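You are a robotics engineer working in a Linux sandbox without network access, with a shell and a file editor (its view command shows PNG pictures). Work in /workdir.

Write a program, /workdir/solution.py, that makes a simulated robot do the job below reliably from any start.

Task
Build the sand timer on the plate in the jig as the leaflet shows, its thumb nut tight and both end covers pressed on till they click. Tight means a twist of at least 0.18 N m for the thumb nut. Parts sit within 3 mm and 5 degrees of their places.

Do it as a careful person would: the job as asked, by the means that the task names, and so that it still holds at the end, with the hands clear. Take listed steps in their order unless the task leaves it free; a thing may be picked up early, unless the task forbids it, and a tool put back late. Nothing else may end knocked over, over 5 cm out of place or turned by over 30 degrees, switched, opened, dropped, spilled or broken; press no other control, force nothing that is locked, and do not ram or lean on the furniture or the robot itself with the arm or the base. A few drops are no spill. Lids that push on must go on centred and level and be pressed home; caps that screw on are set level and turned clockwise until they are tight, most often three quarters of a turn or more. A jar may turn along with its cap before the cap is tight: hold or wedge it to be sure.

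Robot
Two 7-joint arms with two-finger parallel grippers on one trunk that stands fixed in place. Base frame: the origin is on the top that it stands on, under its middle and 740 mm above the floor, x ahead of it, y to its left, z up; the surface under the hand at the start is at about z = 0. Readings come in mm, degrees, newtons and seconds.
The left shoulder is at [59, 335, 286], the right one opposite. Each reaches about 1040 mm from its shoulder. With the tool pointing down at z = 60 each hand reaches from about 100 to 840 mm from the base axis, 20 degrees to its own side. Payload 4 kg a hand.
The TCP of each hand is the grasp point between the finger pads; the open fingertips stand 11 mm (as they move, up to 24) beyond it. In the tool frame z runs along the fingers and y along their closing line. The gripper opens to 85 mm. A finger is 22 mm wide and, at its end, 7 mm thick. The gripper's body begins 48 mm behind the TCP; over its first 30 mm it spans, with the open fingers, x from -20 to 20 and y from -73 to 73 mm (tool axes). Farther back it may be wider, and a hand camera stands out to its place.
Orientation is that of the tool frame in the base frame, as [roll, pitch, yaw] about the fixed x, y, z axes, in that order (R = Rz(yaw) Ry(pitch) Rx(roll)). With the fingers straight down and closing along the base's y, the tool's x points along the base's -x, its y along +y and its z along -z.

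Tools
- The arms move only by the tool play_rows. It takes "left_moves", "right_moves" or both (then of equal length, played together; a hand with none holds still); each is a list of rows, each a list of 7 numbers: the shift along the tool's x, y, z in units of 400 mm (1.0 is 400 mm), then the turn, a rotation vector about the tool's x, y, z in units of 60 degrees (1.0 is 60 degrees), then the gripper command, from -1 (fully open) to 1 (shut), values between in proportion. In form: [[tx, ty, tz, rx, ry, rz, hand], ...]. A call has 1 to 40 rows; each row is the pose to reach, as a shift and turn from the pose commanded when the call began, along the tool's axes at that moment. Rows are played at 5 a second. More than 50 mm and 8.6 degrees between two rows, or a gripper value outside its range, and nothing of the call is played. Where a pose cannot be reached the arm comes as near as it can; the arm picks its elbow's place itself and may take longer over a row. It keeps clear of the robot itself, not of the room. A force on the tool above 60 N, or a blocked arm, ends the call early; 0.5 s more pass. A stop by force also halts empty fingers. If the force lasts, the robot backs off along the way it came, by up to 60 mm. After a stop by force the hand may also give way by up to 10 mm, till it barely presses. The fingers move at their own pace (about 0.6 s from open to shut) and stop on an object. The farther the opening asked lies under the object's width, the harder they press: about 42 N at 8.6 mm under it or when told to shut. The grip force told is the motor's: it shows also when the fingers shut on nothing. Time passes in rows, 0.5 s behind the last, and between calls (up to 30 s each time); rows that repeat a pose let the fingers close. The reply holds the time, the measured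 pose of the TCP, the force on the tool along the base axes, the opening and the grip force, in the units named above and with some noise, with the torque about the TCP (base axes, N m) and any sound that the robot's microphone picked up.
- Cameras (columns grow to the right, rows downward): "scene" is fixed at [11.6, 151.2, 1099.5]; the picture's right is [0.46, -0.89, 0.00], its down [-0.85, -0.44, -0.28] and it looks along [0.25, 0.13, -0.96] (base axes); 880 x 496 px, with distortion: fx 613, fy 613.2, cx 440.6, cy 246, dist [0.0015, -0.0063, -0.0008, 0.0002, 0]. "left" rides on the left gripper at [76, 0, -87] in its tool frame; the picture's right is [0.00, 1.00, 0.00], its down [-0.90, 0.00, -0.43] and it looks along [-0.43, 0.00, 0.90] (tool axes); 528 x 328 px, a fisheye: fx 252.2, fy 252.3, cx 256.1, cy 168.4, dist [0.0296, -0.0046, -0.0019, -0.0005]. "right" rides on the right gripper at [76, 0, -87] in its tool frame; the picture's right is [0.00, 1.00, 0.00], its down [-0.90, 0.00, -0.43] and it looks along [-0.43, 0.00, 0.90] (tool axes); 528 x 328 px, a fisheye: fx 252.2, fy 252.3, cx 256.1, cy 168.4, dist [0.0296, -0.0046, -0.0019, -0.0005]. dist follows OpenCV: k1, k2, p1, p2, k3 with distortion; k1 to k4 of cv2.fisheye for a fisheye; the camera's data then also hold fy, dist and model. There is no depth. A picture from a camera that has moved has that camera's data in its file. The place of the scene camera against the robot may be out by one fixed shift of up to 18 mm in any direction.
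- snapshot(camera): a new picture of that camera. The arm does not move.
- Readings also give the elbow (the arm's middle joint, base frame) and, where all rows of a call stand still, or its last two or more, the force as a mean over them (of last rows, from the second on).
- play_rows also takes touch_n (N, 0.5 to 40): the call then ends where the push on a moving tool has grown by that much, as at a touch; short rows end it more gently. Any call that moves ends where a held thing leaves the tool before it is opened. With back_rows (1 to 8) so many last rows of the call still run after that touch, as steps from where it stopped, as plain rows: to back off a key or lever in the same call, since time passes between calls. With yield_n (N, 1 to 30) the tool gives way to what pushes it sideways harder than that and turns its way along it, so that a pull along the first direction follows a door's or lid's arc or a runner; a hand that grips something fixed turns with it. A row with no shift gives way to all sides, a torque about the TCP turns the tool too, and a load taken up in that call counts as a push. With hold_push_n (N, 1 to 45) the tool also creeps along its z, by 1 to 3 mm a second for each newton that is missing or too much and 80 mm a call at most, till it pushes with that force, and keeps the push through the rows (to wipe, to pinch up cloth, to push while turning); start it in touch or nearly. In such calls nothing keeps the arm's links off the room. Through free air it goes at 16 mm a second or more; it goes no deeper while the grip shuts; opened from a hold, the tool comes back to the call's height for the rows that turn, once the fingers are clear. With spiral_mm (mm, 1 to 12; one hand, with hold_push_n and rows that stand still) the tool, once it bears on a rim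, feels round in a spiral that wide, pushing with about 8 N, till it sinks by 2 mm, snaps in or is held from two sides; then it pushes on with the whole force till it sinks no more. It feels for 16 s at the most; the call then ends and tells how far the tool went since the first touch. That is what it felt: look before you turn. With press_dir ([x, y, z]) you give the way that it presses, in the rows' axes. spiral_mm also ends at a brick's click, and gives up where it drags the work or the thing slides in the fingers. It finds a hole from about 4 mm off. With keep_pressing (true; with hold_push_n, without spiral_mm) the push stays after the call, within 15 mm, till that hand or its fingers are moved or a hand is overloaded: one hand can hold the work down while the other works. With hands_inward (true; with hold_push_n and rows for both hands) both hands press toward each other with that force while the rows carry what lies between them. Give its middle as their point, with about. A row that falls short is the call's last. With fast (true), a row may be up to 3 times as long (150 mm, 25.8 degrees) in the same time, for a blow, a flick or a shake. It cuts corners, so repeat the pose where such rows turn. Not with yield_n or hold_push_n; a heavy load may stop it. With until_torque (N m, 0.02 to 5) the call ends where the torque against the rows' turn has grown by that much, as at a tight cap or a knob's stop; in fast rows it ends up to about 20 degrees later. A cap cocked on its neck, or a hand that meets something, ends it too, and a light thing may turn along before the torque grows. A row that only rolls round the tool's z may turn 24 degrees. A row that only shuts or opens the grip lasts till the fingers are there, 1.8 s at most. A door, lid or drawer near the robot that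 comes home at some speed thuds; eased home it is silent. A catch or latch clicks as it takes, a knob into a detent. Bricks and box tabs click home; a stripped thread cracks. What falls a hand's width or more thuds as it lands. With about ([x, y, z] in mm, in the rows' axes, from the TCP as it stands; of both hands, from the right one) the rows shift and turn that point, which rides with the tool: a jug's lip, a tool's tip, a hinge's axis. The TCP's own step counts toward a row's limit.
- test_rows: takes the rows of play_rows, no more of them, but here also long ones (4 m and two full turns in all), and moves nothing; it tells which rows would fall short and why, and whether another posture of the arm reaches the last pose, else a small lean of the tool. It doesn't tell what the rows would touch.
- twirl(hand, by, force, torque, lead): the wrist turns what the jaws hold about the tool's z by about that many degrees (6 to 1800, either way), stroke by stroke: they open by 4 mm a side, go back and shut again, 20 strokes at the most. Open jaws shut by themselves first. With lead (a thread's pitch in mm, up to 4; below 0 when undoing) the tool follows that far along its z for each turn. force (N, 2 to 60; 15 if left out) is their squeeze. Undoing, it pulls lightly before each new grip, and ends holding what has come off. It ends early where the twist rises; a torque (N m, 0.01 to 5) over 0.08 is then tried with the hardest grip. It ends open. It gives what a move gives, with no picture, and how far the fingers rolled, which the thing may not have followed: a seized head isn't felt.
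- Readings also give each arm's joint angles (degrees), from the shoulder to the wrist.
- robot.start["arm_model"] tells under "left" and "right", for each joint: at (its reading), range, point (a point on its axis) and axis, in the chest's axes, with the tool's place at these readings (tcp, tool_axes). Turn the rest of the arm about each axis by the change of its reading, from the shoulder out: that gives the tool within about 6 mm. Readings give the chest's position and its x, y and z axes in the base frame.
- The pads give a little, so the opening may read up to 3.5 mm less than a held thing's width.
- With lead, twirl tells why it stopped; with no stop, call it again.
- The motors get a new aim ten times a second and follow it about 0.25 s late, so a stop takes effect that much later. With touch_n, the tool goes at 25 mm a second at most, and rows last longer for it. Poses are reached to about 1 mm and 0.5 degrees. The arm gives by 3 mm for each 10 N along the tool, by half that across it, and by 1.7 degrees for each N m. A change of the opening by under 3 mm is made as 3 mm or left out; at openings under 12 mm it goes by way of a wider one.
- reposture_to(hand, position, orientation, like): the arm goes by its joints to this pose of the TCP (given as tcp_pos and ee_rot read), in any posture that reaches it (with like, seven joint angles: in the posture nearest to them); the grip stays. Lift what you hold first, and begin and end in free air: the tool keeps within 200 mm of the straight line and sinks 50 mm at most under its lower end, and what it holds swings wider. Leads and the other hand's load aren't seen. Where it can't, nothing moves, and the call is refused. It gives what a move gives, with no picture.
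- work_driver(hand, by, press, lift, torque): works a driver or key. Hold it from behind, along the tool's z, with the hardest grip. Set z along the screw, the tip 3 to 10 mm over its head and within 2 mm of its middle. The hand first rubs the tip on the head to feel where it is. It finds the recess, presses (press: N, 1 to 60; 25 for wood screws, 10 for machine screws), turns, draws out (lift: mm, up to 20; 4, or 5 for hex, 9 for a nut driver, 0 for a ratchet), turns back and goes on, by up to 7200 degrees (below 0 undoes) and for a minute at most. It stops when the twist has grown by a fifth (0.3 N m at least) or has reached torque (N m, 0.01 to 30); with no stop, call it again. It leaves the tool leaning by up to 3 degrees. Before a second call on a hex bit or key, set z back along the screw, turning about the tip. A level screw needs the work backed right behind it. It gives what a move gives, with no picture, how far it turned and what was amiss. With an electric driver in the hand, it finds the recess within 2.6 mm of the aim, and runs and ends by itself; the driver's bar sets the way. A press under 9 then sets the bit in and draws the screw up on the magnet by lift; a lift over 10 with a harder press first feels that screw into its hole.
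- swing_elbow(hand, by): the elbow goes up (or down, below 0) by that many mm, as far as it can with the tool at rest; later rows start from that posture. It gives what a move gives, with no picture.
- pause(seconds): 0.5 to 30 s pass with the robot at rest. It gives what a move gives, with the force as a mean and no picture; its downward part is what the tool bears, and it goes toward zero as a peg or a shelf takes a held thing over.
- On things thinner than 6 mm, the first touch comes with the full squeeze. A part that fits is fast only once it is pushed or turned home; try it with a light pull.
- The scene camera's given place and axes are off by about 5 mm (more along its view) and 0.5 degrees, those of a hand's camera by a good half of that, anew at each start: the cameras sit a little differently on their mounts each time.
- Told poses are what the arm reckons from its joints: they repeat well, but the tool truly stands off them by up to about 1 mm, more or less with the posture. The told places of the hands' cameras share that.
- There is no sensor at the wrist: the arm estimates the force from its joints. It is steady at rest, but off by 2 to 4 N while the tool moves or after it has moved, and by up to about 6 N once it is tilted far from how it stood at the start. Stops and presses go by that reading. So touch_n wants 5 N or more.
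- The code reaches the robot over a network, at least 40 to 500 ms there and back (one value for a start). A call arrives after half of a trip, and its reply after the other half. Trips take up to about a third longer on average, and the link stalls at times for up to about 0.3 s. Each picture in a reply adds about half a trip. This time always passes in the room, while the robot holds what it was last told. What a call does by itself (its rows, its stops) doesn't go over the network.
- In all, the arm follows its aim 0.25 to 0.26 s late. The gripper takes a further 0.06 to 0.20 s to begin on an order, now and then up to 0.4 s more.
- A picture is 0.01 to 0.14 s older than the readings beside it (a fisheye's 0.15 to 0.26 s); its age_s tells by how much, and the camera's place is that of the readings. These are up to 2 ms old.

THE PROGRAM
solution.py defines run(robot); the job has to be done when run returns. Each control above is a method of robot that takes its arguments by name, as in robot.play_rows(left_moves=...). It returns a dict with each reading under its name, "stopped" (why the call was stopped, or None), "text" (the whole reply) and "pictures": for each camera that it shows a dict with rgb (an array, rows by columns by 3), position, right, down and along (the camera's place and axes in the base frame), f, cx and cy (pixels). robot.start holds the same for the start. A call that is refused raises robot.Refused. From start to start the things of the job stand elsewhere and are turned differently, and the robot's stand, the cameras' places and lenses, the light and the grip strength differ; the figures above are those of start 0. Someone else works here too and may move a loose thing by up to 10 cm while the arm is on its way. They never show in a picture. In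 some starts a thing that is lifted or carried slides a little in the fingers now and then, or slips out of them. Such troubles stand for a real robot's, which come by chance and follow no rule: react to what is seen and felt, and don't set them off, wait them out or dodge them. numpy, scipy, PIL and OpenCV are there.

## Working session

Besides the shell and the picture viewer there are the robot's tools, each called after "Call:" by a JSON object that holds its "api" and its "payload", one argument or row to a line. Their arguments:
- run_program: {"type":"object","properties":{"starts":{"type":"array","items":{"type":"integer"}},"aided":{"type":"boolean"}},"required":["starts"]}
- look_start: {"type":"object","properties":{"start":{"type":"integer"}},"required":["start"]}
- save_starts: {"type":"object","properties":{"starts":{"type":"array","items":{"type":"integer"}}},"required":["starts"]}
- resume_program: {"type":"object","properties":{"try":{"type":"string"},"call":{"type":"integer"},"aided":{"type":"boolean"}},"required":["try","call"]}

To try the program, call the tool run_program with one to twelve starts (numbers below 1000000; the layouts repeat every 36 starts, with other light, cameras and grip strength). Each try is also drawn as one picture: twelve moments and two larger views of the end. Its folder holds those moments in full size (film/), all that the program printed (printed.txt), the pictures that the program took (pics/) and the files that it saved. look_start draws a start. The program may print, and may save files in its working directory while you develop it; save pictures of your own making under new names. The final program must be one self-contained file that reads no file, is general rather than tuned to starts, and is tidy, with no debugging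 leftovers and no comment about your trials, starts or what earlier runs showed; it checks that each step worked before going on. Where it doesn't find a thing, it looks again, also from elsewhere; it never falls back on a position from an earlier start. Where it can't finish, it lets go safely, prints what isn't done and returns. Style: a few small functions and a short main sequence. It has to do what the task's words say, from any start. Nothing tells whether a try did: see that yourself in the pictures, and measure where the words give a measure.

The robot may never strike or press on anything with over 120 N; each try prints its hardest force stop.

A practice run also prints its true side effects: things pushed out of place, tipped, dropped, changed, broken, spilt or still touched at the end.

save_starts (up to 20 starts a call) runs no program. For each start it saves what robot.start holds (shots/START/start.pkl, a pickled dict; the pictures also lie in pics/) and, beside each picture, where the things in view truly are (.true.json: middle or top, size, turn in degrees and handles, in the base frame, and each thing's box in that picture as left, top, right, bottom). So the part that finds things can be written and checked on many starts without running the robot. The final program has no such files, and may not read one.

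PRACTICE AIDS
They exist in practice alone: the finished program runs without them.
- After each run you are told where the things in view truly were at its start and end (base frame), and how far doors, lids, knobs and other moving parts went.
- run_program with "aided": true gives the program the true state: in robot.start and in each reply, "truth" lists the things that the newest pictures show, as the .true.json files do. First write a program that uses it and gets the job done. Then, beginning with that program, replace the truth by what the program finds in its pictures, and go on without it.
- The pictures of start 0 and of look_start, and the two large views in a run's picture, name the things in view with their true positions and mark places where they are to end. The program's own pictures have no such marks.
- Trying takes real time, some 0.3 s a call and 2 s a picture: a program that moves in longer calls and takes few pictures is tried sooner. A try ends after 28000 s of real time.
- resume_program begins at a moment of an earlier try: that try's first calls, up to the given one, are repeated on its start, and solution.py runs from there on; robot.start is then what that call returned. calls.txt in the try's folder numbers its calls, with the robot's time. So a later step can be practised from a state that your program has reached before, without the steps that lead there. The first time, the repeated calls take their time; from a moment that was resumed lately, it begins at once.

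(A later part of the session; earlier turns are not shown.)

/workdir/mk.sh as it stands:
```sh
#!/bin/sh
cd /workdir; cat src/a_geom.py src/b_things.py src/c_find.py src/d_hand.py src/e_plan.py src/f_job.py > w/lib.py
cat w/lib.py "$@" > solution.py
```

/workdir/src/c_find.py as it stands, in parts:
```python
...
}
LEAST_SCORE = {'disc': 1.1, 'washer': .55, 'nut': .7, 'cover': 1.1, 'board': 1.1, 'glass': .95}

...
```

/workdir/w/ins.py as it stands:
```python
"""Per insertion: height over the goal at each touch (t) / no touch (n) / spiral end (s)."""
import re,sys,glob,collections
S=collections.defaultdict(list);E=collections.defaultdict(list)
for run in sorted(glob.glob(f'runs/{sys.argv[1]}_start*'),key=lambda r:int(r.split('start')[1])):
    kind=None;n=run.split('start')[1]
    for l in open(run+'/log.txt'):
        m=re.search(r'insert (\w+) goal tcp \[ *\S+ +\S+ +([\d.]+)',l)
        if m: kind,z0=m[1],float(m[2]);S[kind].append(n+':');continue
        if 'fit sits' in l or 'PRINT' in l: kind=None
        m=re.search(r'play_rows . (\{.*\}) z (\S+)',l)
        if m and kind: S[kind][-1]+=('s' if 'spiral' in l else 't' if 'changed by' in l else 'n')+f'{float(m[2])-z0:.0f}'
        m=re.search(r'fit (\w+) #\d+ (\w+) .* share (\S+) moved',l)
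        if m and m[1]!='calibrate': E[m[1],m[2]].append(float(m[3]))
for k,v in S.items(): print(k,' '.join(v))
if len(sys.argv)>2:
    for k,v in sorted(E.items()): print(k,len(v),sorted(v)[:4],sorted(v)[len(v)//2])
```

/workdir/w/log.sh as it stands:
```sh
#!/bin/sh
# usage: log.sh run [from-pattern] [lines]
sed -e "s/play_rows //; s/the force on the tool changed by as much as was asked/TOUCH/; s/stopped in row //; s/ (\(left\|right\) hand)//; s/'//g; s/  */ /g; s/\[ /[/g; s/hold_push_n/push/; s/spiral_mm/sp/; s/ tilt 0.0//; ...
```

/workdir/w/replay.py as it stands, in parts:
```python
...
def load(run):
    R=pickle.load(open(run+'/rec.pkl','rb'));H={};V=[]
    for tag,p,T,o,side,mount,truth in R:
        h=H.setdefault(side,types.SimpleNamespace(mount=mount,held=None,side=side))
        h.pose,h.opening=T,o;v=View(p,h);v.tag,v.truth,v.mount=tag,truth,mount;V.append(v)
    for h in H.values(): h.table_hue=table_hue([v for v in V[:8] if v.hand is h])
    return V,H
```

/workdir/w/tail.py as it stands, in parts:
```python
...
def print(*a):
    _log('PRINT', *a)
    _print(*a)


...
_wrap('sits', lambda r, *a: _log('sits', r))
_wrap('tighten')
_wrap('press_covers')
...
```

```bash
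cd /workdir && sed -i "s/'glass': .95}/'glass': .8}/" src/c_find.py && sed -i "s/^_wrap('tighten')/_wrap('tighten')\n_wrap('press_pair', before=lambda b, plan: [_log('press', h.side, h.polar(T), 'tilt', tilt_of(T)) for h, T in plan])/" w/tail.py && ./mk.sh w/tail.py && OMP_NUM_THREADS=1 python3 w/mock_dbg.py 1
```

```text
1 9s 1013 di:r bo:l@-0 wa:r nu:r gl:l@36 co:r co:r
```

Call:
{"api": "run_program", "payload": {
  "starts": [12,13,14,15,16,17,18,19,20,21,22,23],
  "aided": true
}}

```text
start 12: the program ran to its end; ended at 765 s after 336 calls; force stops 0; side effects: none; picture: runs/018_start12/film.png
truly, at the start (base frame, mm): spacer disc middle [235.0, 208.0, 16.0], turned -90.0 degrees; brass washer middle [228.0, 143.0, 15.0], turned -95.0 degrees; scale board middle [347.0, 369.0, 25.0], turned 9.0 degrees; sand glass middle [325.0, -255.0, 9.0], turned 94.0 degrees; thumb nut middle [290.0, 87.0, 6.0], turned 156.0 degrees; end cover middle [167.0, 70.0, 9.0], turned 163.0 degrees; end cover middle [519.0, -251.0, 9.0], turned 38.0 degrees; wall plate middle [370.0, 60.0, 34.0], turned -90.0 degrees; leaflet middle [677.0, 105.0, 133.0], turned -89.0 degrees
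truly, at the end (base frame, mm): scale board middle [370.0, 60.0, 57.0], turned -90.0 degrees; sand glass middle [370.0, 59.0, 71.0], turned 90.0 degrees; thumb nut middle [370.0, 60.0, 52.0], turned -176.0 degrees; end cover middle [370.0, 183.0, 80.0], turned -90.0 degrees; end cover middle [370.0, -63.0, 80.0], turned 90.0 degrees

start 13: the program ran to its end; ended at 791 s after 366 calls; force stops 0; side effects: none; picture: runs/018_start13/film.png
truly, at the start (base frame, mm): spacer disc middle [185.0, 208.0, 16.0], turned -90.0 degrees; brass washer middle [185.0, 142.0, 15.0], turned -90.0 degrees; scale board middle [261.0, 389.0, 25.0], turned 39.0 degrees; sand glass middle [213.0, 31.0, 18.0], turned 110.0 degrees; thumb nut middle [152.0, 38.0, 6.0], turned 46.0 degrees; end cover middle [454.0, -221.0, 9.0], turned -5.0 degrees; end cover middle [300.0, -183.0, 9.0], turned 33.0 degrees; wall plate middle [320.0, 60.0, 34.0], turned -90.0 degrees; leaflet middle [624.0, -5.0, 133.0], turned -87.0 degrees
truly, at the end (base frame, mm): scale board middle [320.0, 60.0, 57.0], turned -90.0 degrees; sand glass middle [320.0, 61.0, 71.0], turned 90.0 degrees; thumb nut middle [320.0, 60.0, 52.0], turned 10.0 degrees; end cover middle [320.0, 183.0, 80.0], turned 90.0 degrees; end cover middle [320.0, -63.0, 80.0], turned 90.0 degrees

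start 14: the program ran to its end; ended at 509 s after 247 calls; force stops 0; side effects: none; picture: runs/018_start14/film.png
truly, at the start (base frame, mm): spacer disc middle [392.0, -65.0, 16.0], turned 0.0 degrees; brass washer middle [455.0, -59.0, 15.0], turned 1.0 degrees; scale board middle [218.0, 47.0, 25.0], turned -72.0 degrees; sand glass middle [691.0, 120.0, 19.0], turned -103.0 degrees; thumb nut middle [504.0, -9.0, 6.0], turned -132.0 degrees; end cover middle [549.0, -89.0, 9.0], turned 144.0 degrees; end cover middle [876.0, -121.0, 9.0], turned 127.0 degrees; leaflet middle [423.0, 354.0, 133.0], turned -2.0 degrees; wall plate middle [540.0, 70.0, 34.0], turned 0.0 degrees
truly, at the end (base frame, mm): scale board middle [540.0, 70.0, 57.0], turned -180.0 degrees; sand glass middle [751.0, 139.0, 9.0], turned -60.0 degrees; thumb nut middle [540.0, 70.0, 53.0], turned -93.0 degrees; end cover middle [549.0, -89.0, 9.0], turned 144.0 degrees; end cover middle [876.0, -121.0, 9.0], turned 127.0 degrees
Stopped: the nut did not get tight (the grip shut on nothing). Not done: thumb nut tight, sand glass, first cover, second cover, covers pressed home

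start 15: the program ran to its end; ended at 164 s after 74 calls; force stops 0; side effects: none; picture: runs/018_start15/film.png
truly, at the start (base frame, mm): spacer disc middle [235.0, 258.0, 16.0], turned -90.0 degrees; brass washer middle [232.0, 189.0, 15.0], turned -87.0 degrees; scale board middle [315.0, 465.0, 25.0], turned 50.0 degrees; sand glass middle [336.0, -10.0, 21.0], turned -1.0 degrees; thumb nut middle [293.0, -239.0, 6.0], turned -36.0 degrees; end cover middle [113.0, -9.0, 9.0], turned -58.0 degrees; end cover middle [383.0, -115.0, 9.0], turned 15.0 degrees; wall plate middle [370.0, 110.0, 34.0], turned -90.0 degrees; leaflet middle [631.0, 97.0, 133.0], turned -91.0 degrees
truly, at the end (base frame, mm): spacer disc middle [235.0, 258.0, 16.0], turned -90.0 degrees; brass washer middle [232.0, 189.0, 15.0], turned -87.0 degrees; scale board middle [315.0, 465.0, 25.0], turned 50.0 degrees; sand glass middle [336.0, -10.0, 21.0], turned -1.0 degrees; thumb nut middle [293.0, -239.0, 6.0], turned -36.0 degrees; end cover middle [113.0, -9.0, 9.0], turned -58.0 degrees; end cover middle [383.0, -115.0, 9.0], turned 15.0 degrees
glass: the hand did not arrive (None); looking again
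Stopped: the hand did not arrive (None). Not done: clear the jig, spacer disc, scale board, washer, thumb nut on the stud, thumb nut tight, sand glass, first cover, second cover, covers pressed home

start 16: the program ran to its end; ended at 730 s after 334 calls; force stops 0; side effects: none; picture: runs/018_start16/film.png
truly, at the start (base frame, mm): spacer disc middle [135.0, 258.0, 16.0], turned -90.0 degrees; brass washer middle [135.0, 192.0, 15.0], turned -90.0 degrees; scale board middle [273.0, 446.0, 25.0], turned 74.0 degrees; sand glass middle [390.0, -173.0, 9.0], turned -170.0 degrees; thumb nut middle [41.0, 229.0, 6.0], turned 44.0 degrees; end cover middle [162.0, 103.0, 9.0], turned 132.0 degrees; end cover middle [360.0, -149.0, 9.0], turned -91.0 degrees; leaflet middle [535.0, 162.0, 133.0], turned -92.0 degrees; wall plate middle [270.0, 110.0, 34.0], turned -90.0 degrees
truly, at the end (base frame, mm): brass washer middle [270.0, 110.0, 45.0], turned -45.0 degrees; scale board middle [270.0, 110.0, 57.0], turned -90.0 degrees; sand glass middle [270.0, 110.0, 71.0], turned -90.0 degrees; thumb nut middle [270.0, 110.0, 52.0], turned -150.0 degrees; end cover middle [270.0, -13.0, 80.0], turned 90.0 degrees; end cover middle [269.0, 233.0, 80.0], turned -90.0 degrees

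start 17: the program ran to its end; ended at 659 s after 342 calls; force stops 0; side effects: none; picture: runs/018_start17/film.png
truly, at the start (base frame, mm): spacer disc middle [185.0, 358.0, 16.0], turned -90.0 degrees; brass washer middle [185.0, 292.0, 15.0], turned -90.0 degrees; scale board middle [195.0, 474.0, 25.0], turned -165.0 degrees; sand glass middle [385.0, -73.0, 9.0], turned 50.0 degrees; thumb nut middle [120.0, 45.0, 6.0], turned 67.0 degrees; end cover middle [172.0, 209.0, 9.0], turned 153.0 degrees; end cover middle [301.0, -29.0, 9.0], turned -63.0 degrees; wall plate middle [320.0, 210.0, 34.0], turned -90.0 degrees; leaflet middle [554.0, 316.0, 133.0], turned -90.0 degrees
truly, at the end (base frame, mm): scale board middle [320.0, 210.0, 57.0], turned 90.0 degrees; sand glass middle [320.0, 210.0, 71.0], turned 90.0 degrees; thumb nut middle [320.0, 210.0, 52.0], turned 79.0 degrees; end cover middle [321.0, 87.0, 80.0], turned -90.0 degrees; end cover middle [320.0, 333.0, 80.0], turned 90.0 degrees

start 18: the program ran to its end; ended at 857 s after 392 calls; force stops 0; side effects: none; picture: runs/018_start18/film.png
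truly, at the start (base frame, mm): spacer disc middle [608.0, 65.0, 16.0], turned -180.0 degrees; brass washer middle [542.0, 65.0, 15.0], turned -180.0 degrees; scale board middle [744.0, 79.0, 25.0], turned 117.0 degrees; sand glass middle [290.0, -57.0, 19.0], turned 109.0 degrees; thumb nut middle [479.0, 113.0, 6.0], turned -40.0 degrees; end cover middle [353.0, 219.0, 9.0], turned -56.0 degrees; end cover middle [145.0, -35.0, 9.0], turned -4.0 degrees; leaflet middle [561.0, -297.0, 133.0], turned -180.0 degrees; wall plate middle [460.0, -70.0, 34.0], turned -180.0 degrees
truly, at the end (base frame, mm): scale board middle [461.0, -70.0, 57.0], turned 180.0 degrees; sand glass middle [461.0, -70.0, 71.0], turned 0.0 degrees; thumb nut middle [460.0, -70.0, 52.0], turned -78.0 degrees; end cover middle [338.0, -70.0, 80.0], turned 180.0 degrees; end cover middle [584.0, -70.0, 80.0], turned -1.0 degrees
covers: the hand did not arrive (None); trying another way

start 19: the program ran to its end; ended at 809 s after 340 calls; force stops 0; side effects: none; picture: runs/018_start19/film.png
truly, at the start (base frame, mm): spacer disc middle [185.0, 208.0, 16.0], turned -90.0 degrees; brass washer middle [190.0, 138.0, 15.0], turned -90.0 degrees; scale board middle [417.0, 319.0, 25.0], turned -12.0 degrees; sand glass middle [185.0, -235.0, 9.0], turned -2.0 degrees; thumb nut middle [227.0, 13.0, 6.0], turned 93.0 degrees; end cover middle [373.0, -203.0, 9.0], turned 154.0 degrees; end cover middle [176.0, -270.0, 9.0], turned 16.0 degrees; leaflet middle [552.0, -73.0, 133.0], turned -93.0 degrees; wall plate middle [320.0, 60.0, 34.0], turned -90.0 degrees
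truly, at the end (base frame, mm): scale board middle [320.0, 60.0, 57.0], turned -90.0 degrees; sand glass middle [320.0, 60.0, 71.0], turned -90.0 degrees; thumb nut middle [320.0, 60.0, 52.0], turned 85.0 degrees; end cover middle [320.0, 183.0, 80.0], turned 90.0 degrees; end cover middle [321.0, -63.0, 80.0], turned -90.0 degrees

start 20: the program ran to its end; ended at 674 s after 330 calls; force stops 0; side effects: none; picture: runs/018_start20/film.png
truly, at the start (base frame, mm): spacer disc middle [135.0, 158.0, 16.0], turned -90.0 degrees; brass washer middle [132.0, 93.0, 15.0], turned -87.0 degrees; scale board middle [291.0, 242.0, 25.0], turned -3.0 degrees; sand glass middle [303.0, -343.0, 9.0], turned 85.0 degrees; thumb nut middle [300.0, 332.0, 6.0], turned -87.0 degrees; end cover middle [185.0, -135.0, 9.0], turned 158.0 degrees; end cover middle [205.0, -227.0, 9.0], turned 97.0 degrees; leaflet middle [477.0, -109.0, 133.0], turned -86.0 degrees; wall plate middle [270.0, 10.0, 34.0], turned -90.0 degrees
truly, at the end (base frame, mm): scale board middle [270.0, 10.0, 57.0], turned 90.0 degrees; sand glass middle [270.0, 9.0, 71.0], turned 90.0 degrees; thumb nut middle [270.0, 10.0, 52.0], turned -126.0 degrees; end cover middle [270.0, 133.0, 80.0], turned 91.0 degrees; end cover middle [271.0, -113.0, 80.0], turned 90.0 degrees

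start 21: the program ran to its end; ended at 588 s after 264 calls; force stops 0; side effects: none; picture: runs/018_start21/film.png
truly, at the start (base frame, mm): spacer disc middle [392.0, -65.0, 16.0], turned 0.0 degrees; brass washer middle [458.0, -65.0, 15.0], turned 0.0 degrees; scale board middle [239.0, 59.0, 25.0], turned -60.0 degrees; sand glass middle [459.0, -113.0, 21.0], turned 92.0 degrees; thumb nut middle [570.0, -16.0, 6.0], turned -109.0 degrees; end cover middle [744.0, 196.0, 9.0], turned -89.0 degrees; end cover middle [902.0, -23.0, 9.0], turned 172.0 degrees; leaflet middle [437.0, 341.0, 133.0], turned -9.0 degrees; wall plate middle [540.0, 70.0, 34.0], turned 0.0 degrees
truly, at the end (base frame, mm): scale board middle [540.0, 70.0, 57.0], turned -180.0 degrees; sand glass middle [600.0, -130.0, 9.0], turned 0.0 degrees; thumb nut middle [540.0, 70.0, 53.0], turned -87.0 degrees; end cover middle [744.0, 196.0, 9.0], turned -89.0 degrees; end cover middle [902.0, -23.0, 9.0], turned 172.0 degrees
board: it slipped out of the fingers; looking again
Stopped: the nut did not get tight (the grip shut on nothing). Not done: thumb nut tight, sand glass, first cover, second cover, covers pressed home

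start 22: the program ran to its end; ended at 743 s after 336 calls; force stops 0; side effects: none; picture: runs/018_start22/film.png
truly, at the start (base frame, mm): spacer disc middle [235.0, 258.0, 16.0], turned -90.0 degrees; brass washer middle [235.0, 192.0, 15.0], turned -90.0 degrees; scale board middle [394.0, 451.0, 25.0], turned 148.0 degrees; sand glass middle [420.0, -99.0, 9.0], turned -136.0 degrees; thumb nut middle [135.0, 128.0, 6.0], turned -14.0 degrees; end cover middle [448.0, -136.0, 9.0], turned -66.0 degrees; end cover middle [240.0, -226.0, 9.0], turned 29.0 degrees; wall plate middle [370.0, 110.0, 34.0], turned -90.0 degrees; leaflet middle [662.0, 208.0, 133.0], turned -89.0 degrees
truly, at the end (base frame, mm): scale board middle [370.0, 110.0, 57.0], turned 90.0 degrees; sand glass middle [370.0, 109.0, 71.0], turned -90.0 degrees; thumb nut middle [370.0, 110.0, 52.0], turned -42.0 degrees; end cover middle [371.0, -13.0, 80.0], turned -90.0 degrees; end cover middle [370.0, 233.0, 80.0], turned 90.0 degrees

start 23: the program ran to its end; ended at 803 s after 362 calls; force stops 0; side effects: none; picture: runs/018_start23/film.png
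truly, at the start (base frame, mm): spacer disc middle [235.0, 258.0, 16.0], turned -90.0 degrees; brass washer middle [235.0, 192.0, 15.0], turned -90.0 degrees; scale board middle [435.0, 395.0, 25.0], turned -13.0 degrees; sand glass middle [287.0, -153.0, 13.0], turned -168.0 degrees; thumb nut middle [137.0, 122.0, 6.0], turned -90.0 degrees; end cover middle [86.0, 49.0, 9.0], turned -144.0 degrees; end cover middle [254.0, -250.0, 9.0], turned 140.0 degrees; wall plate middle [370.0, 110.0, 34.0], turned -90.0 degrees; leaflet middle [604.0, 51.0, 133.0], turned -81.0 degrees
truly, at the end (base frame, mm): scale board middle [370.0, 110.0, 57.0], turned -90.0 degrees; sand glass middle [370.0, 111.0, 71.0], turned 90.0 degrees; thumb nut middle [370.0, 110.0, 52.0], turned -129.0 degrees; end cover middle [370.0, 233.0, 80.0], turned 90.0 degrees; end cover middle [370.0, -13.0, 80.0], turned 90.0 degrees
```

```bash
cd /workdir; w/log.sh 018_start14 'fit tighten' 10; w/log.sh 018_start21 'fit tighten' 10; echo; w/log.sh 018_start15 'locate glass' 20; grep -c . runs/018_start15/calls.txt; echo; w/log.sh 018_start18 'press [lr]' 20; python3 w/ins.py 018; grep -h twirl runs/01[78]*/log.txt | awk '{printf "%s:%s ", $4,$15}' | cut -c1-900
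```

```text
[223 329s] fit tighten #44 nut [538.8 69.3 52.6] yaw 59.6 tilt 0.2 share 0.86 moved 0.3 ERR [-1.2 -0.7 -0.4] -47.4
[223 329s] fit tighten #44 nut [538.8 69.3 52.6] yaw 59.6 tilt 0.2 share 0.92 moved 0 ERR [-1.2 -0.7 -0.4] -47.4
[233 340s] l {push: 6} z 80 F [-0.6, 2.1, 5] w 25.2 
[234 402s] twirl l {hand: left, by: 1800, force: 20, torque: 0.28, lead: 1} z 78.9 F [-0.3, 1.5, -0.3] w 38.5 
[235 462s] twirl l {hand: left, by: 1800, force: 20, torque: 0.28, lead: 1} z 80.1 F [0.5, 1.8, 0.2] w 38.5 
[236 492s] twirl l {hand: left, by: 1800, force: 20, torque: 0.28, lead: 1} z 82.6 F [-1.2, 0.7, 0.6] w 0 the grip shut on nothing 
[244 499s] fit tighten #46 nut [539.4 69.3 48.1] yaw -0.4 tilt 0.4 share 0.82 moved 1.4 ERR [-0.6 -0.7 0.1] -87.4
[244 499s] fit tighten #46 nut [539.4 69.3 48.1] yaw -0.4 tilt 0.4 share 0.86 moved 0 ERR [-0.6 -0.7 0.1] -87.4
[244 499s] PRINT Stopped: the nut did not get tight (the grip shut on nothing). Not done: thumb nut tight, sand glass, first cover, second cover, covers pressed home
[247 508s] end; cpu 34.863465301
[241 406s] fit tighten #47 nut [539.5 70. 52.4] yaw 44.8 tilt 0.4 share 0.75 moved 1.1 ERR [-0.5 -0. -0.6] -71.2
[241 406s] fit tighten #47 nut [539.5 70. 52.4] yaw 44.8 tilt 0.4 share 0.78 moved 0 ERR [-0.5 -0. -0.6] -71.2
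[250 418s] l {push: 6} z 79.7 F [-1.5, -0.8, 6] w 26 
[251 480s] twirl l {hand: left, by: 1800, force: 20, torque: 0.28, lead: 1} z 78.5 F [-0.5, -1, 0.7] w 38.9 
[252 552s] twirl l {hand: left, by: 1800, force: 20, torque: 0.28, lead: 1} z 80.2 F [1.1, -2, 1.2] w 38.4 
[253 568s] twirl l {hand: left, by: 1800, force: 20, torque: 0.28, lead: 1} z 82.9 F [0, -1.5, 0.3] w 0 the grip shut on nothing 
[261 578s] fit tighten #49 nut [539.9 69.8 47.7] yaw -0.2 tilt 0.5 share 0.86 moved 1.7 ERR [-0.1 -0.2 -0.3] 86.8
[261 578s] fit tighten #49 nut [539.9 69.8 47.7] yaw -0.2 tilt 0.5 share 0.90 moved 0 ERR [-0.1 -0.2 -0.3] 86.8
[261 578s] PRINT Stopped: the nut did not get tight (the grip shut on nothing). Not done: thumb nut tight, sand glass, first cover, second cover, covers pressed home
[264 588s] end; cpu 37.209593425

[60 120s] locate glass [335.7 -10. 21.2] yaw -1.4
[60 120s] locate cover [112.4 -8.7 0.3] yaw 121.7
[66 149s] PRINT glass: the hand did not arrive (None); looking again
[66 149s] SEARCH glass
[72 156s] PRINT Stopped: the hand did not arrive (None). Not done: clear the jig, spacer disc, scale board, washer, thumb nut on the stud, thumb nut tight, sand glass, fi
[74 164s] end; cpu 28.262593038
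74

[354 768s] press right [584.5 26.4 114.1 -26.4] tilt 179.99775567412283
[354 768s] press left [486.9 -55.3 114.1 -34.5] tilt 179.9971424082544
[364 789s] PRINT covers: the hand did not arrive (None); trying another way
[369 804s] press left [658.8 -37.4 114.1 37.4] tilt 179.99775567412283
[369 804s] press right [379.9 43.1 114.1 47.1] tilt 179.9971424082544
[382 831s] l {push: 5} z 113.4 F [-1.6, 1.2, 5.1] w 14 
[383 833s] l {push: 24} z 111.9 F [-7.5, 5.8, 23.9] w 14.4 heard: snap
[384 835s] l {push: 5} z 112.1 F [-0.8, 0.6, 4.1] w 14 
[385 837s] r {push: 24} z 112.1 F [-3.9, -3.9, 23.7] w 14.4 heard: snap
[386 839s] r {push: 5} z 112.3 F [-0.7, -1.1, 5.5] w 13.6 
[392 857s] end; cpu 40.804824442
disc 12:t0 13:t-0 14:t-0 16:t15s-1 17:t0 18:t-0 19:t0 20:t0 21:t0 22:t0 23:t0
board 12:t-0 13:t-0 14:t5 16:t-0 17:t-0 18:t6s4t5 19:t0 20:t0 21:n42 21:t0 22:t0 23:t0
washer 12:t1 13:t12s1 14:t0 16:t1 17:t1 18:t2 19:t1 20:t1 21:t1 22:n0 23:t2
nut 12:t0 13:t0 14:t0 16:t0 17:n0 18:t0 19:t0 20:t0 21:t0 22:t0 23:t0
glass 12:t1 13:n-1 16:n-0 17:n-1 18:n-1 19:t-0 20:t-1 22:t-1 23:t2
cover 12:t8s0 12:n0 13:n0 13:t9s0 16:t9s-0 16:t9s-0 17:t9s0 17:t9s-0 18:t8s-0 18:t8s0 19:t9s0 19:n-0 20:t8s-0 20:t9s0 22:n0 22:t9s0 23:n-0 23:n-0
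r:z r:z r:z r:z r:z r:z r:z r:z r:z r:z r:z r:z r:z r:z r:z r:z r:z r:z r:z r:z r:z r:z r:z r:z r:z r:z r:z r:z r:z r:z r:z r:z r:z r:z r:z r:z r:z r:z r:z r:z r:z r:z l:z l:z l:z r:z r:z r:z r:z r:z r:z l:z l:z l:z r:z r:z r:z r:z r:z r:z l:z l:z l:z r:z r:z r:z r:z r:z r:z 
```

```bash
cd /workdir && tail -16 runs/018_start15/calls.txt | tr '\n' ';'; grep swing runs/018_start15/log.txt | cut -c1-150; ls runs/018_start15 runs/018_start15/film; w/log.sh 018_start18 'insert board' 9
```

```text
59 119.9 s pause;60 120.2 s snapshot;61 143.4 s play_rows;62 144.6 s swing_elbow;63 145.7 s play_rows;64 146.8 s swing_elbow;65 147.8 s play_rows;66 148.8 s swing_elbow;67 150.3 s play_rows;68 151.4 s swing_elbow;69 152.6 s play_rows;70 153.7 s swing_elbow;71 154.8 s play_rows;72 156.0 s swing_elbow;73 161.5 s play_rows;74 164.3 s swing_elbow;[13 28s]    swing_elbow l {'hand': 'left', 'by': 43.26027163198319} z 380.1 F [-2.0, 0.0, 1.1] w 85.3  
[17 36s]    swing_elbow l {'hand': 'left', 'by': 19.45395608674869} z 380.0 F [-1.3, 1.0, 0.6] w 85.3  
[21 45s]    swing_elbow l {'hand': 'left', 'by': 82.07474990773778} z 339.9 F [-0.5, 0.2, 0.8] w 85.3  
[23 50s]    swing_elbow r {'hand': 'right', 'by': 26.018589681229173} z 380.3 F [0.3, -0.9, 0.3] w 85.3  
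[39 80s]    swing_elbow r {'hand': 'right', 'by': 29.585578338553887} z 150.1 F [-0.6, -2.7, 0.4] w 85.3  
[43 87s]    swing_elbow r {'hand': 'right', 'by': 26.485578338553864} z 150.0 F [0.7, -0.6, 0.1] w 85.3  
[50 106s]    swing_elbow l {'hand': 'left', 'by': 105.74261910224095} z 150.1 F [-0.6, -0.5, 0.8] w 85.3  
[54 112s]    swing_elbow l {'hand': 'left', 'by': 32.64261910224093} z 150.3 F [0.2, 0.6, -0.1] w 85.3  
[58 119s]    swing_elbow l {'hand': 'left', 'by': 32.542619102240906} z 150.2 F [0.2, 1.5, 0.2] w 85.3  
[62 145s]    swing_elbow l {'hand': 'left', 'by': 165.91161371598048} z 139.6 F [-1.2, -0.2, -0.7] w 26.8  
[64 147s]    swing_elbow l {'hand': 'left', 'by': 138.52848386033838} z 140.2 F [0.5, 1.0, 0.7] w 26.8  
[66 149s]    swing_elbow l {'hand': 'left', 'by': 153.27706806431308} z 140.2 F [0.6, 0.5, 0.6] w 26.8  
[68 151s]    swing_elbow l {'hand': 'left', 'by': 149.95156137246283} z 151.8 F [0.7, 2.3, -0.8] w 85.3  
[70 154s]    swing_elbow l {'hand': 'left', 'by': 121.80223233181334} z 158.4 F [-0.8, 2.6, 0.3] w 85.3  
[72 156s]    swing_elbow l {'hand': 'left', 'by': 140.7409851452453} z 165.4 F [0.5, 0.2, 1.3] w 85.3  
[74 164s]    swing_elbow l {'hand': 'left', 'by': 119.1747499077378} z 339.8 F [0.1, 1.6, 0.3] w 85.3  
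runs/018_start15:
calls.txt
film
film.png
log.txt
pics
printed.txt
rec.pkl
solution.py

runs/018_start15/film:
00_0s.png
01_16s.png
02_28s.png
03_42s.png
04_55s.png
05_65s.png
06_73s.png
07_86s.png
08_102s.png
09_117s.png
10_151s.png
11_164s.png
[126 243s] insert board goal tcp [457.9 -70.2 56.8]
[132 251s] fit regard_load #26 board [457.4 -70.3 75.8] yaw 179.6 tilt 0.9 share 0.89 moved 1.8 ERR [-1.6 -0.3 0.8] -0.4
[132 251s] fit insert #26 plate [458.4 -70.3 -0. ] yaw -179.9 share 0.81 moved 0.8 ERR [-1.6 -0.3 -12. ] 0.1
[134 255s] l {touch_n: 6} z 63 F [-3.6, 1.9, 2.9] w 52 w 9: TOUCH 
[135 272s] l {push: 8, sp: 4} z 60.5 F [-0.3, -1.4, 9] w 52.4 
[142 280s] fit regard_load #28 board [461.5 -71. 72.4] yaw -178.7 tilt 6.3 share 0.82 moved 19.8 ERR [2.5 -1. 17.4] 0.3
[142 280s] fit insert #28 plate [458.9 -70.5 -0. ] yaw -180 share 0.68 moved 0.6 ERR [-1.1 -0.5 -12. ] 0
[147 287s] l {touch_n: 6} z 62.1 F [-1.2, 2.9, 2] w 52.4 10: TOUCH 
[155 295s] fit sits #30 board [459.5 -70. 32.4] yaw 179.9 tilt 0.2 share 0.86 moved 1.4 ERR [-0.5 0. 0.4] -0.1
```

View /workdir/runs/018_start15/film.png

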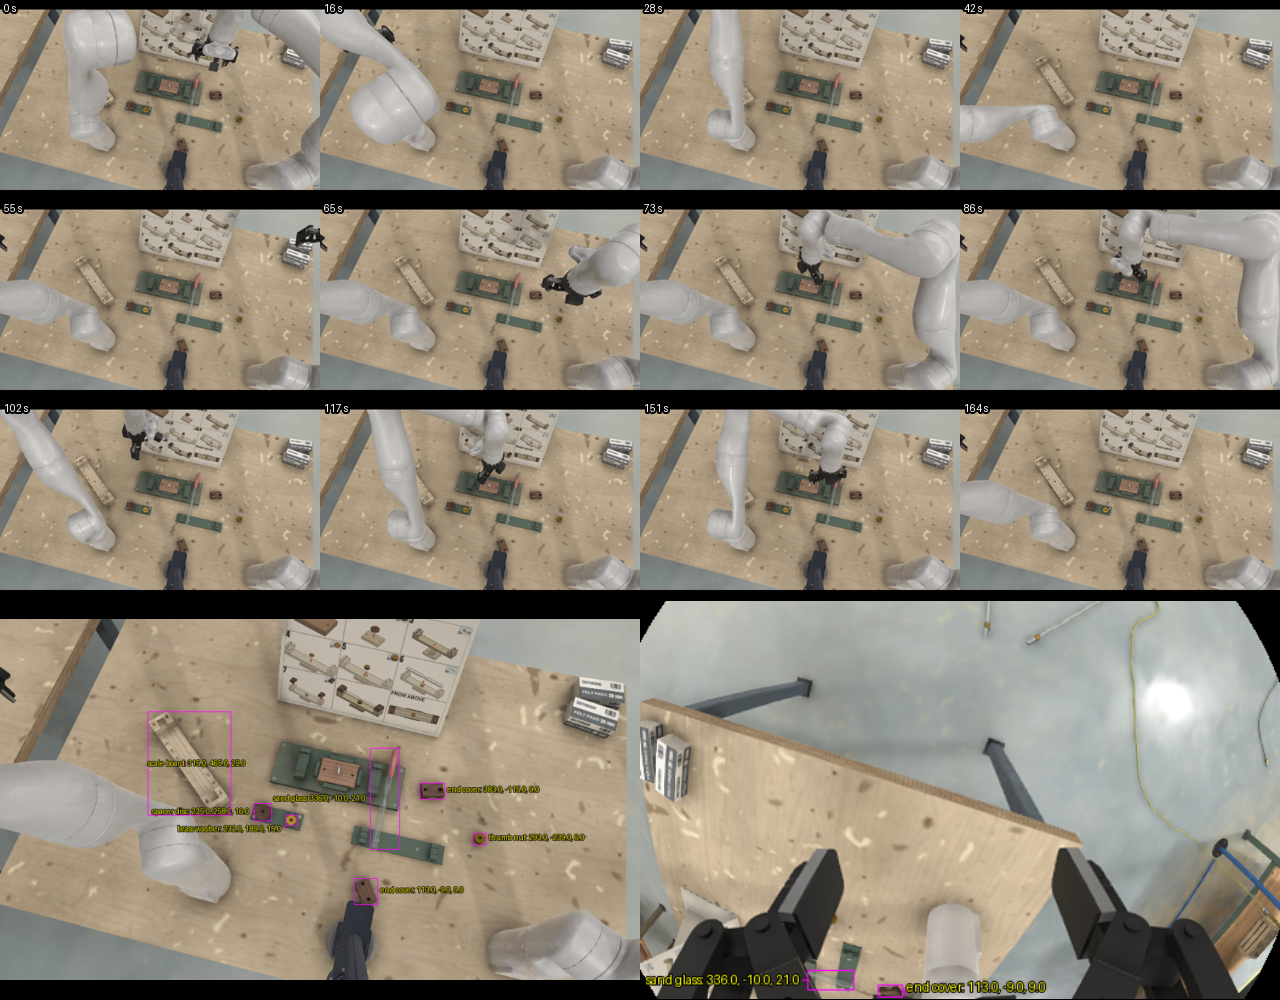

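```bash
cd /workdir && python3 - <<'EOF'
import pickle
for n in range(36):
    s=pickle.load(open(f'shots/{n}/start.pkl','rb'))
    if n in(0,3,14,15,16,21): print(n,s['left_joint angles'],s['right_joint angles'],s['left_elbow'])
for j in s['arm_model']['left']['joints'] if 'joints' in s['arm_model']['left'] else s['arm_model']['left'].items(): print(j)
EOF
cat > w/dbg15.py <<'EOF'


def run(robot):
    for k in ('left_tcp_pos', 'left_ee_rot', 'left_joint angles', 'left_elbow', 'text'):
        print(k, robot.start[k])
    print(robot.swing_elbow(hand='left', by=150.)['text'])
    print(robot.swing_elbow(hand='left', by=-30.)['text'])
    print(robot.swing_elbow(hand='left', by=30.)['text'])
EOF
./mk.sh w/dbg15.py
```

```text
0 [-7.9, 15.8, 32.3, 82.8, -8.4, 83.9, -139.9] [49.9, 27.5, -0.9, 80.6, 0.4, 71.9, 129.1] [175.9, 351.9, 689.9]
3 [-33.9, 27.4, -82.4, 88.8, 27.2, 87.6, 131.2] [-28.7, 29.9, -65.9, 81.9, 27.2, 85.3, 143.6] [209.9, 444.0, 662.0]
14 [8.9, 17.3, -24.7, 81.6, 7.2, 82.7, 146.5] [-3.7, 19.8, -39.5, 91.2, 13.0, 73.7, 142.2] [181.9, 316.9, 688.1]
15 [64.6, 19.7, 97.9, 104.0, -19.9, 79.4, -142.4] [39.7, 18.3, -5.5, 84.9, 1.8, 76.9, 134.6] [134.9, 202.2, 680.0]
16 [2.6, 7.9, 33.2, 89.7, -4.4, 83.6, -149.1] [45.4, 23.3, -1.6, 87.0, 0.7, 69.7, 132.8] [122.0, 333.9, 701.9]
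21 [-12.4, 27.3, -40.3, 88.3, 18.2, 71.0, 149.3] [-31.1, 33.1, -69.1, 87.7, 31.1, 80.7, 140.1] [243.1, 377.0, 661.9]
('at', [-1.5, 16.79, -34.34, 88.51, 9.63, 77.66, 146.23])
('range', [[-175.0, 175.0], [-126.0, 126.0], [-175.0, 175.0], [2.0, 145.0], [-175.0, 175.0], [-117.0, 117.0], [-175.0, 175.0]])
('point', [[60.0, 330.0, -128.3], [59.9, 335.4, 0.0], [120.4, 343.3, 201.4], [177.9, 339.6, 403.9], [343.9, 221.1, 360.4], [429.8, 163.5, 337.8], [429.8, 163.4, 170.3]])
('axis', [[0.0, 0.0, -1.0], [-0.0262, 0.9997, 0.0], [0.2888, 0.0076, 0.9574], [0.5182, 0.8396, -0.163], [0.8123, -0.5428, -0.2135], [0.5557, 0.8314, 0.0005], [0.0004, 0.0003, -1.0]])
('slides', [False, False, False, False, False, False, False])
('tcp', [429.9, 163.4, 28.3])
('tool_axes', [[-1.0, -0.0002, -0.0004], [-0.0002, 1.0, 0.0003], [0.0004, 0.0003, -1.0]])
```

Call:
{"api": "resume_program", "payload": {
  "try": "runs/018_start15",
  "call": 61,
  "aided": true
}}

```text
start 15: the program ran to its end; ended at 147 s after 3 calls; force stops 0; side effects: none; picture: runs/019_start15/film.png
truly, at the start (base frame, mm): spacer disc middle [235.0, 258.0, 16.0], turned -90.0 degrees; brass washer middle [232.0, 189.0, 15.0], turned -87.0 degrees; scale board middle [315.0, 465.0, 25.0], turned 50.0 degrees; sand glass middle [336.0, -10.0, 21.0], turned -1.0 degrees; thumb nut middle [293.0, -239.0, 6.0], turned -36.0 degrees; end cover middle [113.0, -9.0, 9.0], turned -58.0 degrees; end cover middle [383.0, -115.0, 9.0], turned 15.0 degrees; wall plate middle [370.0, 110.0, 34.0], turned -90.0 degrees; leaflet middle [631.0, 97.0, 133.0], turned -91.0 degrees
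truly, at the end (base frame, mm): spacer disc middle [235.0, 258.0, 16.0], turned -90.0 degrees; brass washer middle [232.0, 189.0, 15.0], turned -87.0 degrees; scale board middle [315.0, 465.0, 25.0], turned 50.0 degrees; sand glass middle [336.0, -10.0, 21.0], turned -1.0 degrees; thumb nut middle [293.0, -239.0, 6.0], turned -36.0 degrees; end cover middle [113.0, -9.0, 9.0], turned -58.0 degrees; end cover middle [383.0, -115.0, 9.0], turned 15.0 degrees; wall plate middle [370.0, 110.0, 34.0], turned -90.0 degrees; leaflet middle [631.0, 97.0, 133.0], turned -91.0 degrees
 0.37, -0.25]
right_gripper_width: 85.3
right_gripper_force: 0.1
right_joint angles: [-26.6, 12.3, 54.8, 91.1, -10.3, 81.9, 12.3]
right_elbow: [141.1, -379.8, 696.0]
left joints allow a turn about the tool's z of: [320.0, -30.0]
chest position: [-0.0, -0.0, 285.9]
chest axes: [[1.0, 0.0, 0.0], [0.0, 1.0, 0.0], [0.0, 0.0, 1.0]]
clock: 144.6
left_tcp_pos: [353.1, 44.4, 139.6]
left_ee_rot: [179.9, 0.0, 41.4]
left_wrist_force: [-1.6, -0.2, -0.7]
left_ft_torque: [-0.18, -0.08, 0.04]
left_gripper_width: 26.8
left_gripper_force: 0.2
left_joint angles: [175.3, -58.0, 93.2, 109.7, 60.4, 77.0, -142.1]
left_elbow: [413.0, 347.0, 513.9]
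left hand out of reach, approached as far as the arm can: row 1
right_tcp_pos: [190.7, -687.2, 340.7]
right_ee_rot: [-179.9, -0.1, -69.9]
right_wrist_force: [1.9, -0.7, -0.7]
right_ft_torque: [0.21, 0.38, -0.25]
right_gripper_width: 85.3
right_gripper_force: 0.0
right_joint angles: [-26.6, 12.3, 54.8, 91.1, -10.3, 81.8, 12.3]
right_elbow: [141.1, -379.8, 696.0]
chest position: [-0.0, -0.0, 285.9]
chest axes: [[1.0, 0.0, 0.0], [0.0, 1.0, 0.0], [0.0, 0.0, 1.0]]
clock: 145.7
left_tcp_pos: [352.9, 44.3, 139.6]
left_ee_rot: [179.9, 0.1, 41.4]
left_wrist_force: [-1.4, 0.7, 0.3]
left_ft_torque: [-0.3, -0.21, 0.14]
left_gripper_width: 26.8
left_gripper_force: 0.1
left_joint angles: [175.3, -60.2, 91.0, 109.7, 61.9, 79.4, -143.5]
left_elbow: [422.0, 347.9, 501.0]
right_tcp_pos: [190.7, -687.2, 340.6]
right_ee_rot: [-179.9, -0.1, -69.9]
right_wrist_force: [1.8, -0.7, -0.7]
right_ft_torque: [0.22, 0.37, -0.25]
right_gripper_width: 85.3
right_gripper_force: 0.0
right_joint angles: [-26.6, 12.3, 54.8, 91.1, -10.3, 81.8, 12.3]
right_elbow: [141.1, -379.8, 696.0]
chest position: [-0.0, -0.0, 285.9]
chest axes: [[1.0, 0.0, 0.0], [0.0, 1.0, 0.0], [0.0, 0.0, 1.0]]
clock: 146.8
left_tcp_pos: [353.1, 44.4, 139.9]
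left_ee_rot: [179.9, 0.0, 41.4]
left_wrist_force: [-1.6, 1.2, 0.2]
left_ft_torque: [-0.27, -0.24, 0.02]
left_gripper_width: 26.8
left_gripper_force: 0.1
left_joint angles: [175.3, -58.0, 93.2, 109.7, 60.4, 77.0, -142.1]
left_elbow: [412.9, 347.0, 513.9]
right_tcp_pos: [190.7, -687.2, 340.7]
right_ee_rot: [-179.9, -0.1, -69.9]
right_wrist_force: [1.8, -0.8, -0.8]
right_ft_torque: [0.24, 0.37, -0.25]
right_gripper_width: 85.3
right_gripper_force: 0.2
right_joint angles: [-26.6, 12.3, 54.8, 91.1, -10.3, 81.8, 12.3]
right_elbow: [141.1, -379.8, 696.0]
chest position: [-0.0, -0.0, 285.9]
chest axes: [[1.0, 0.0, 0.0], [0.0, 1.0, 0.0], [0.0, 0.0, 1.0]]
```

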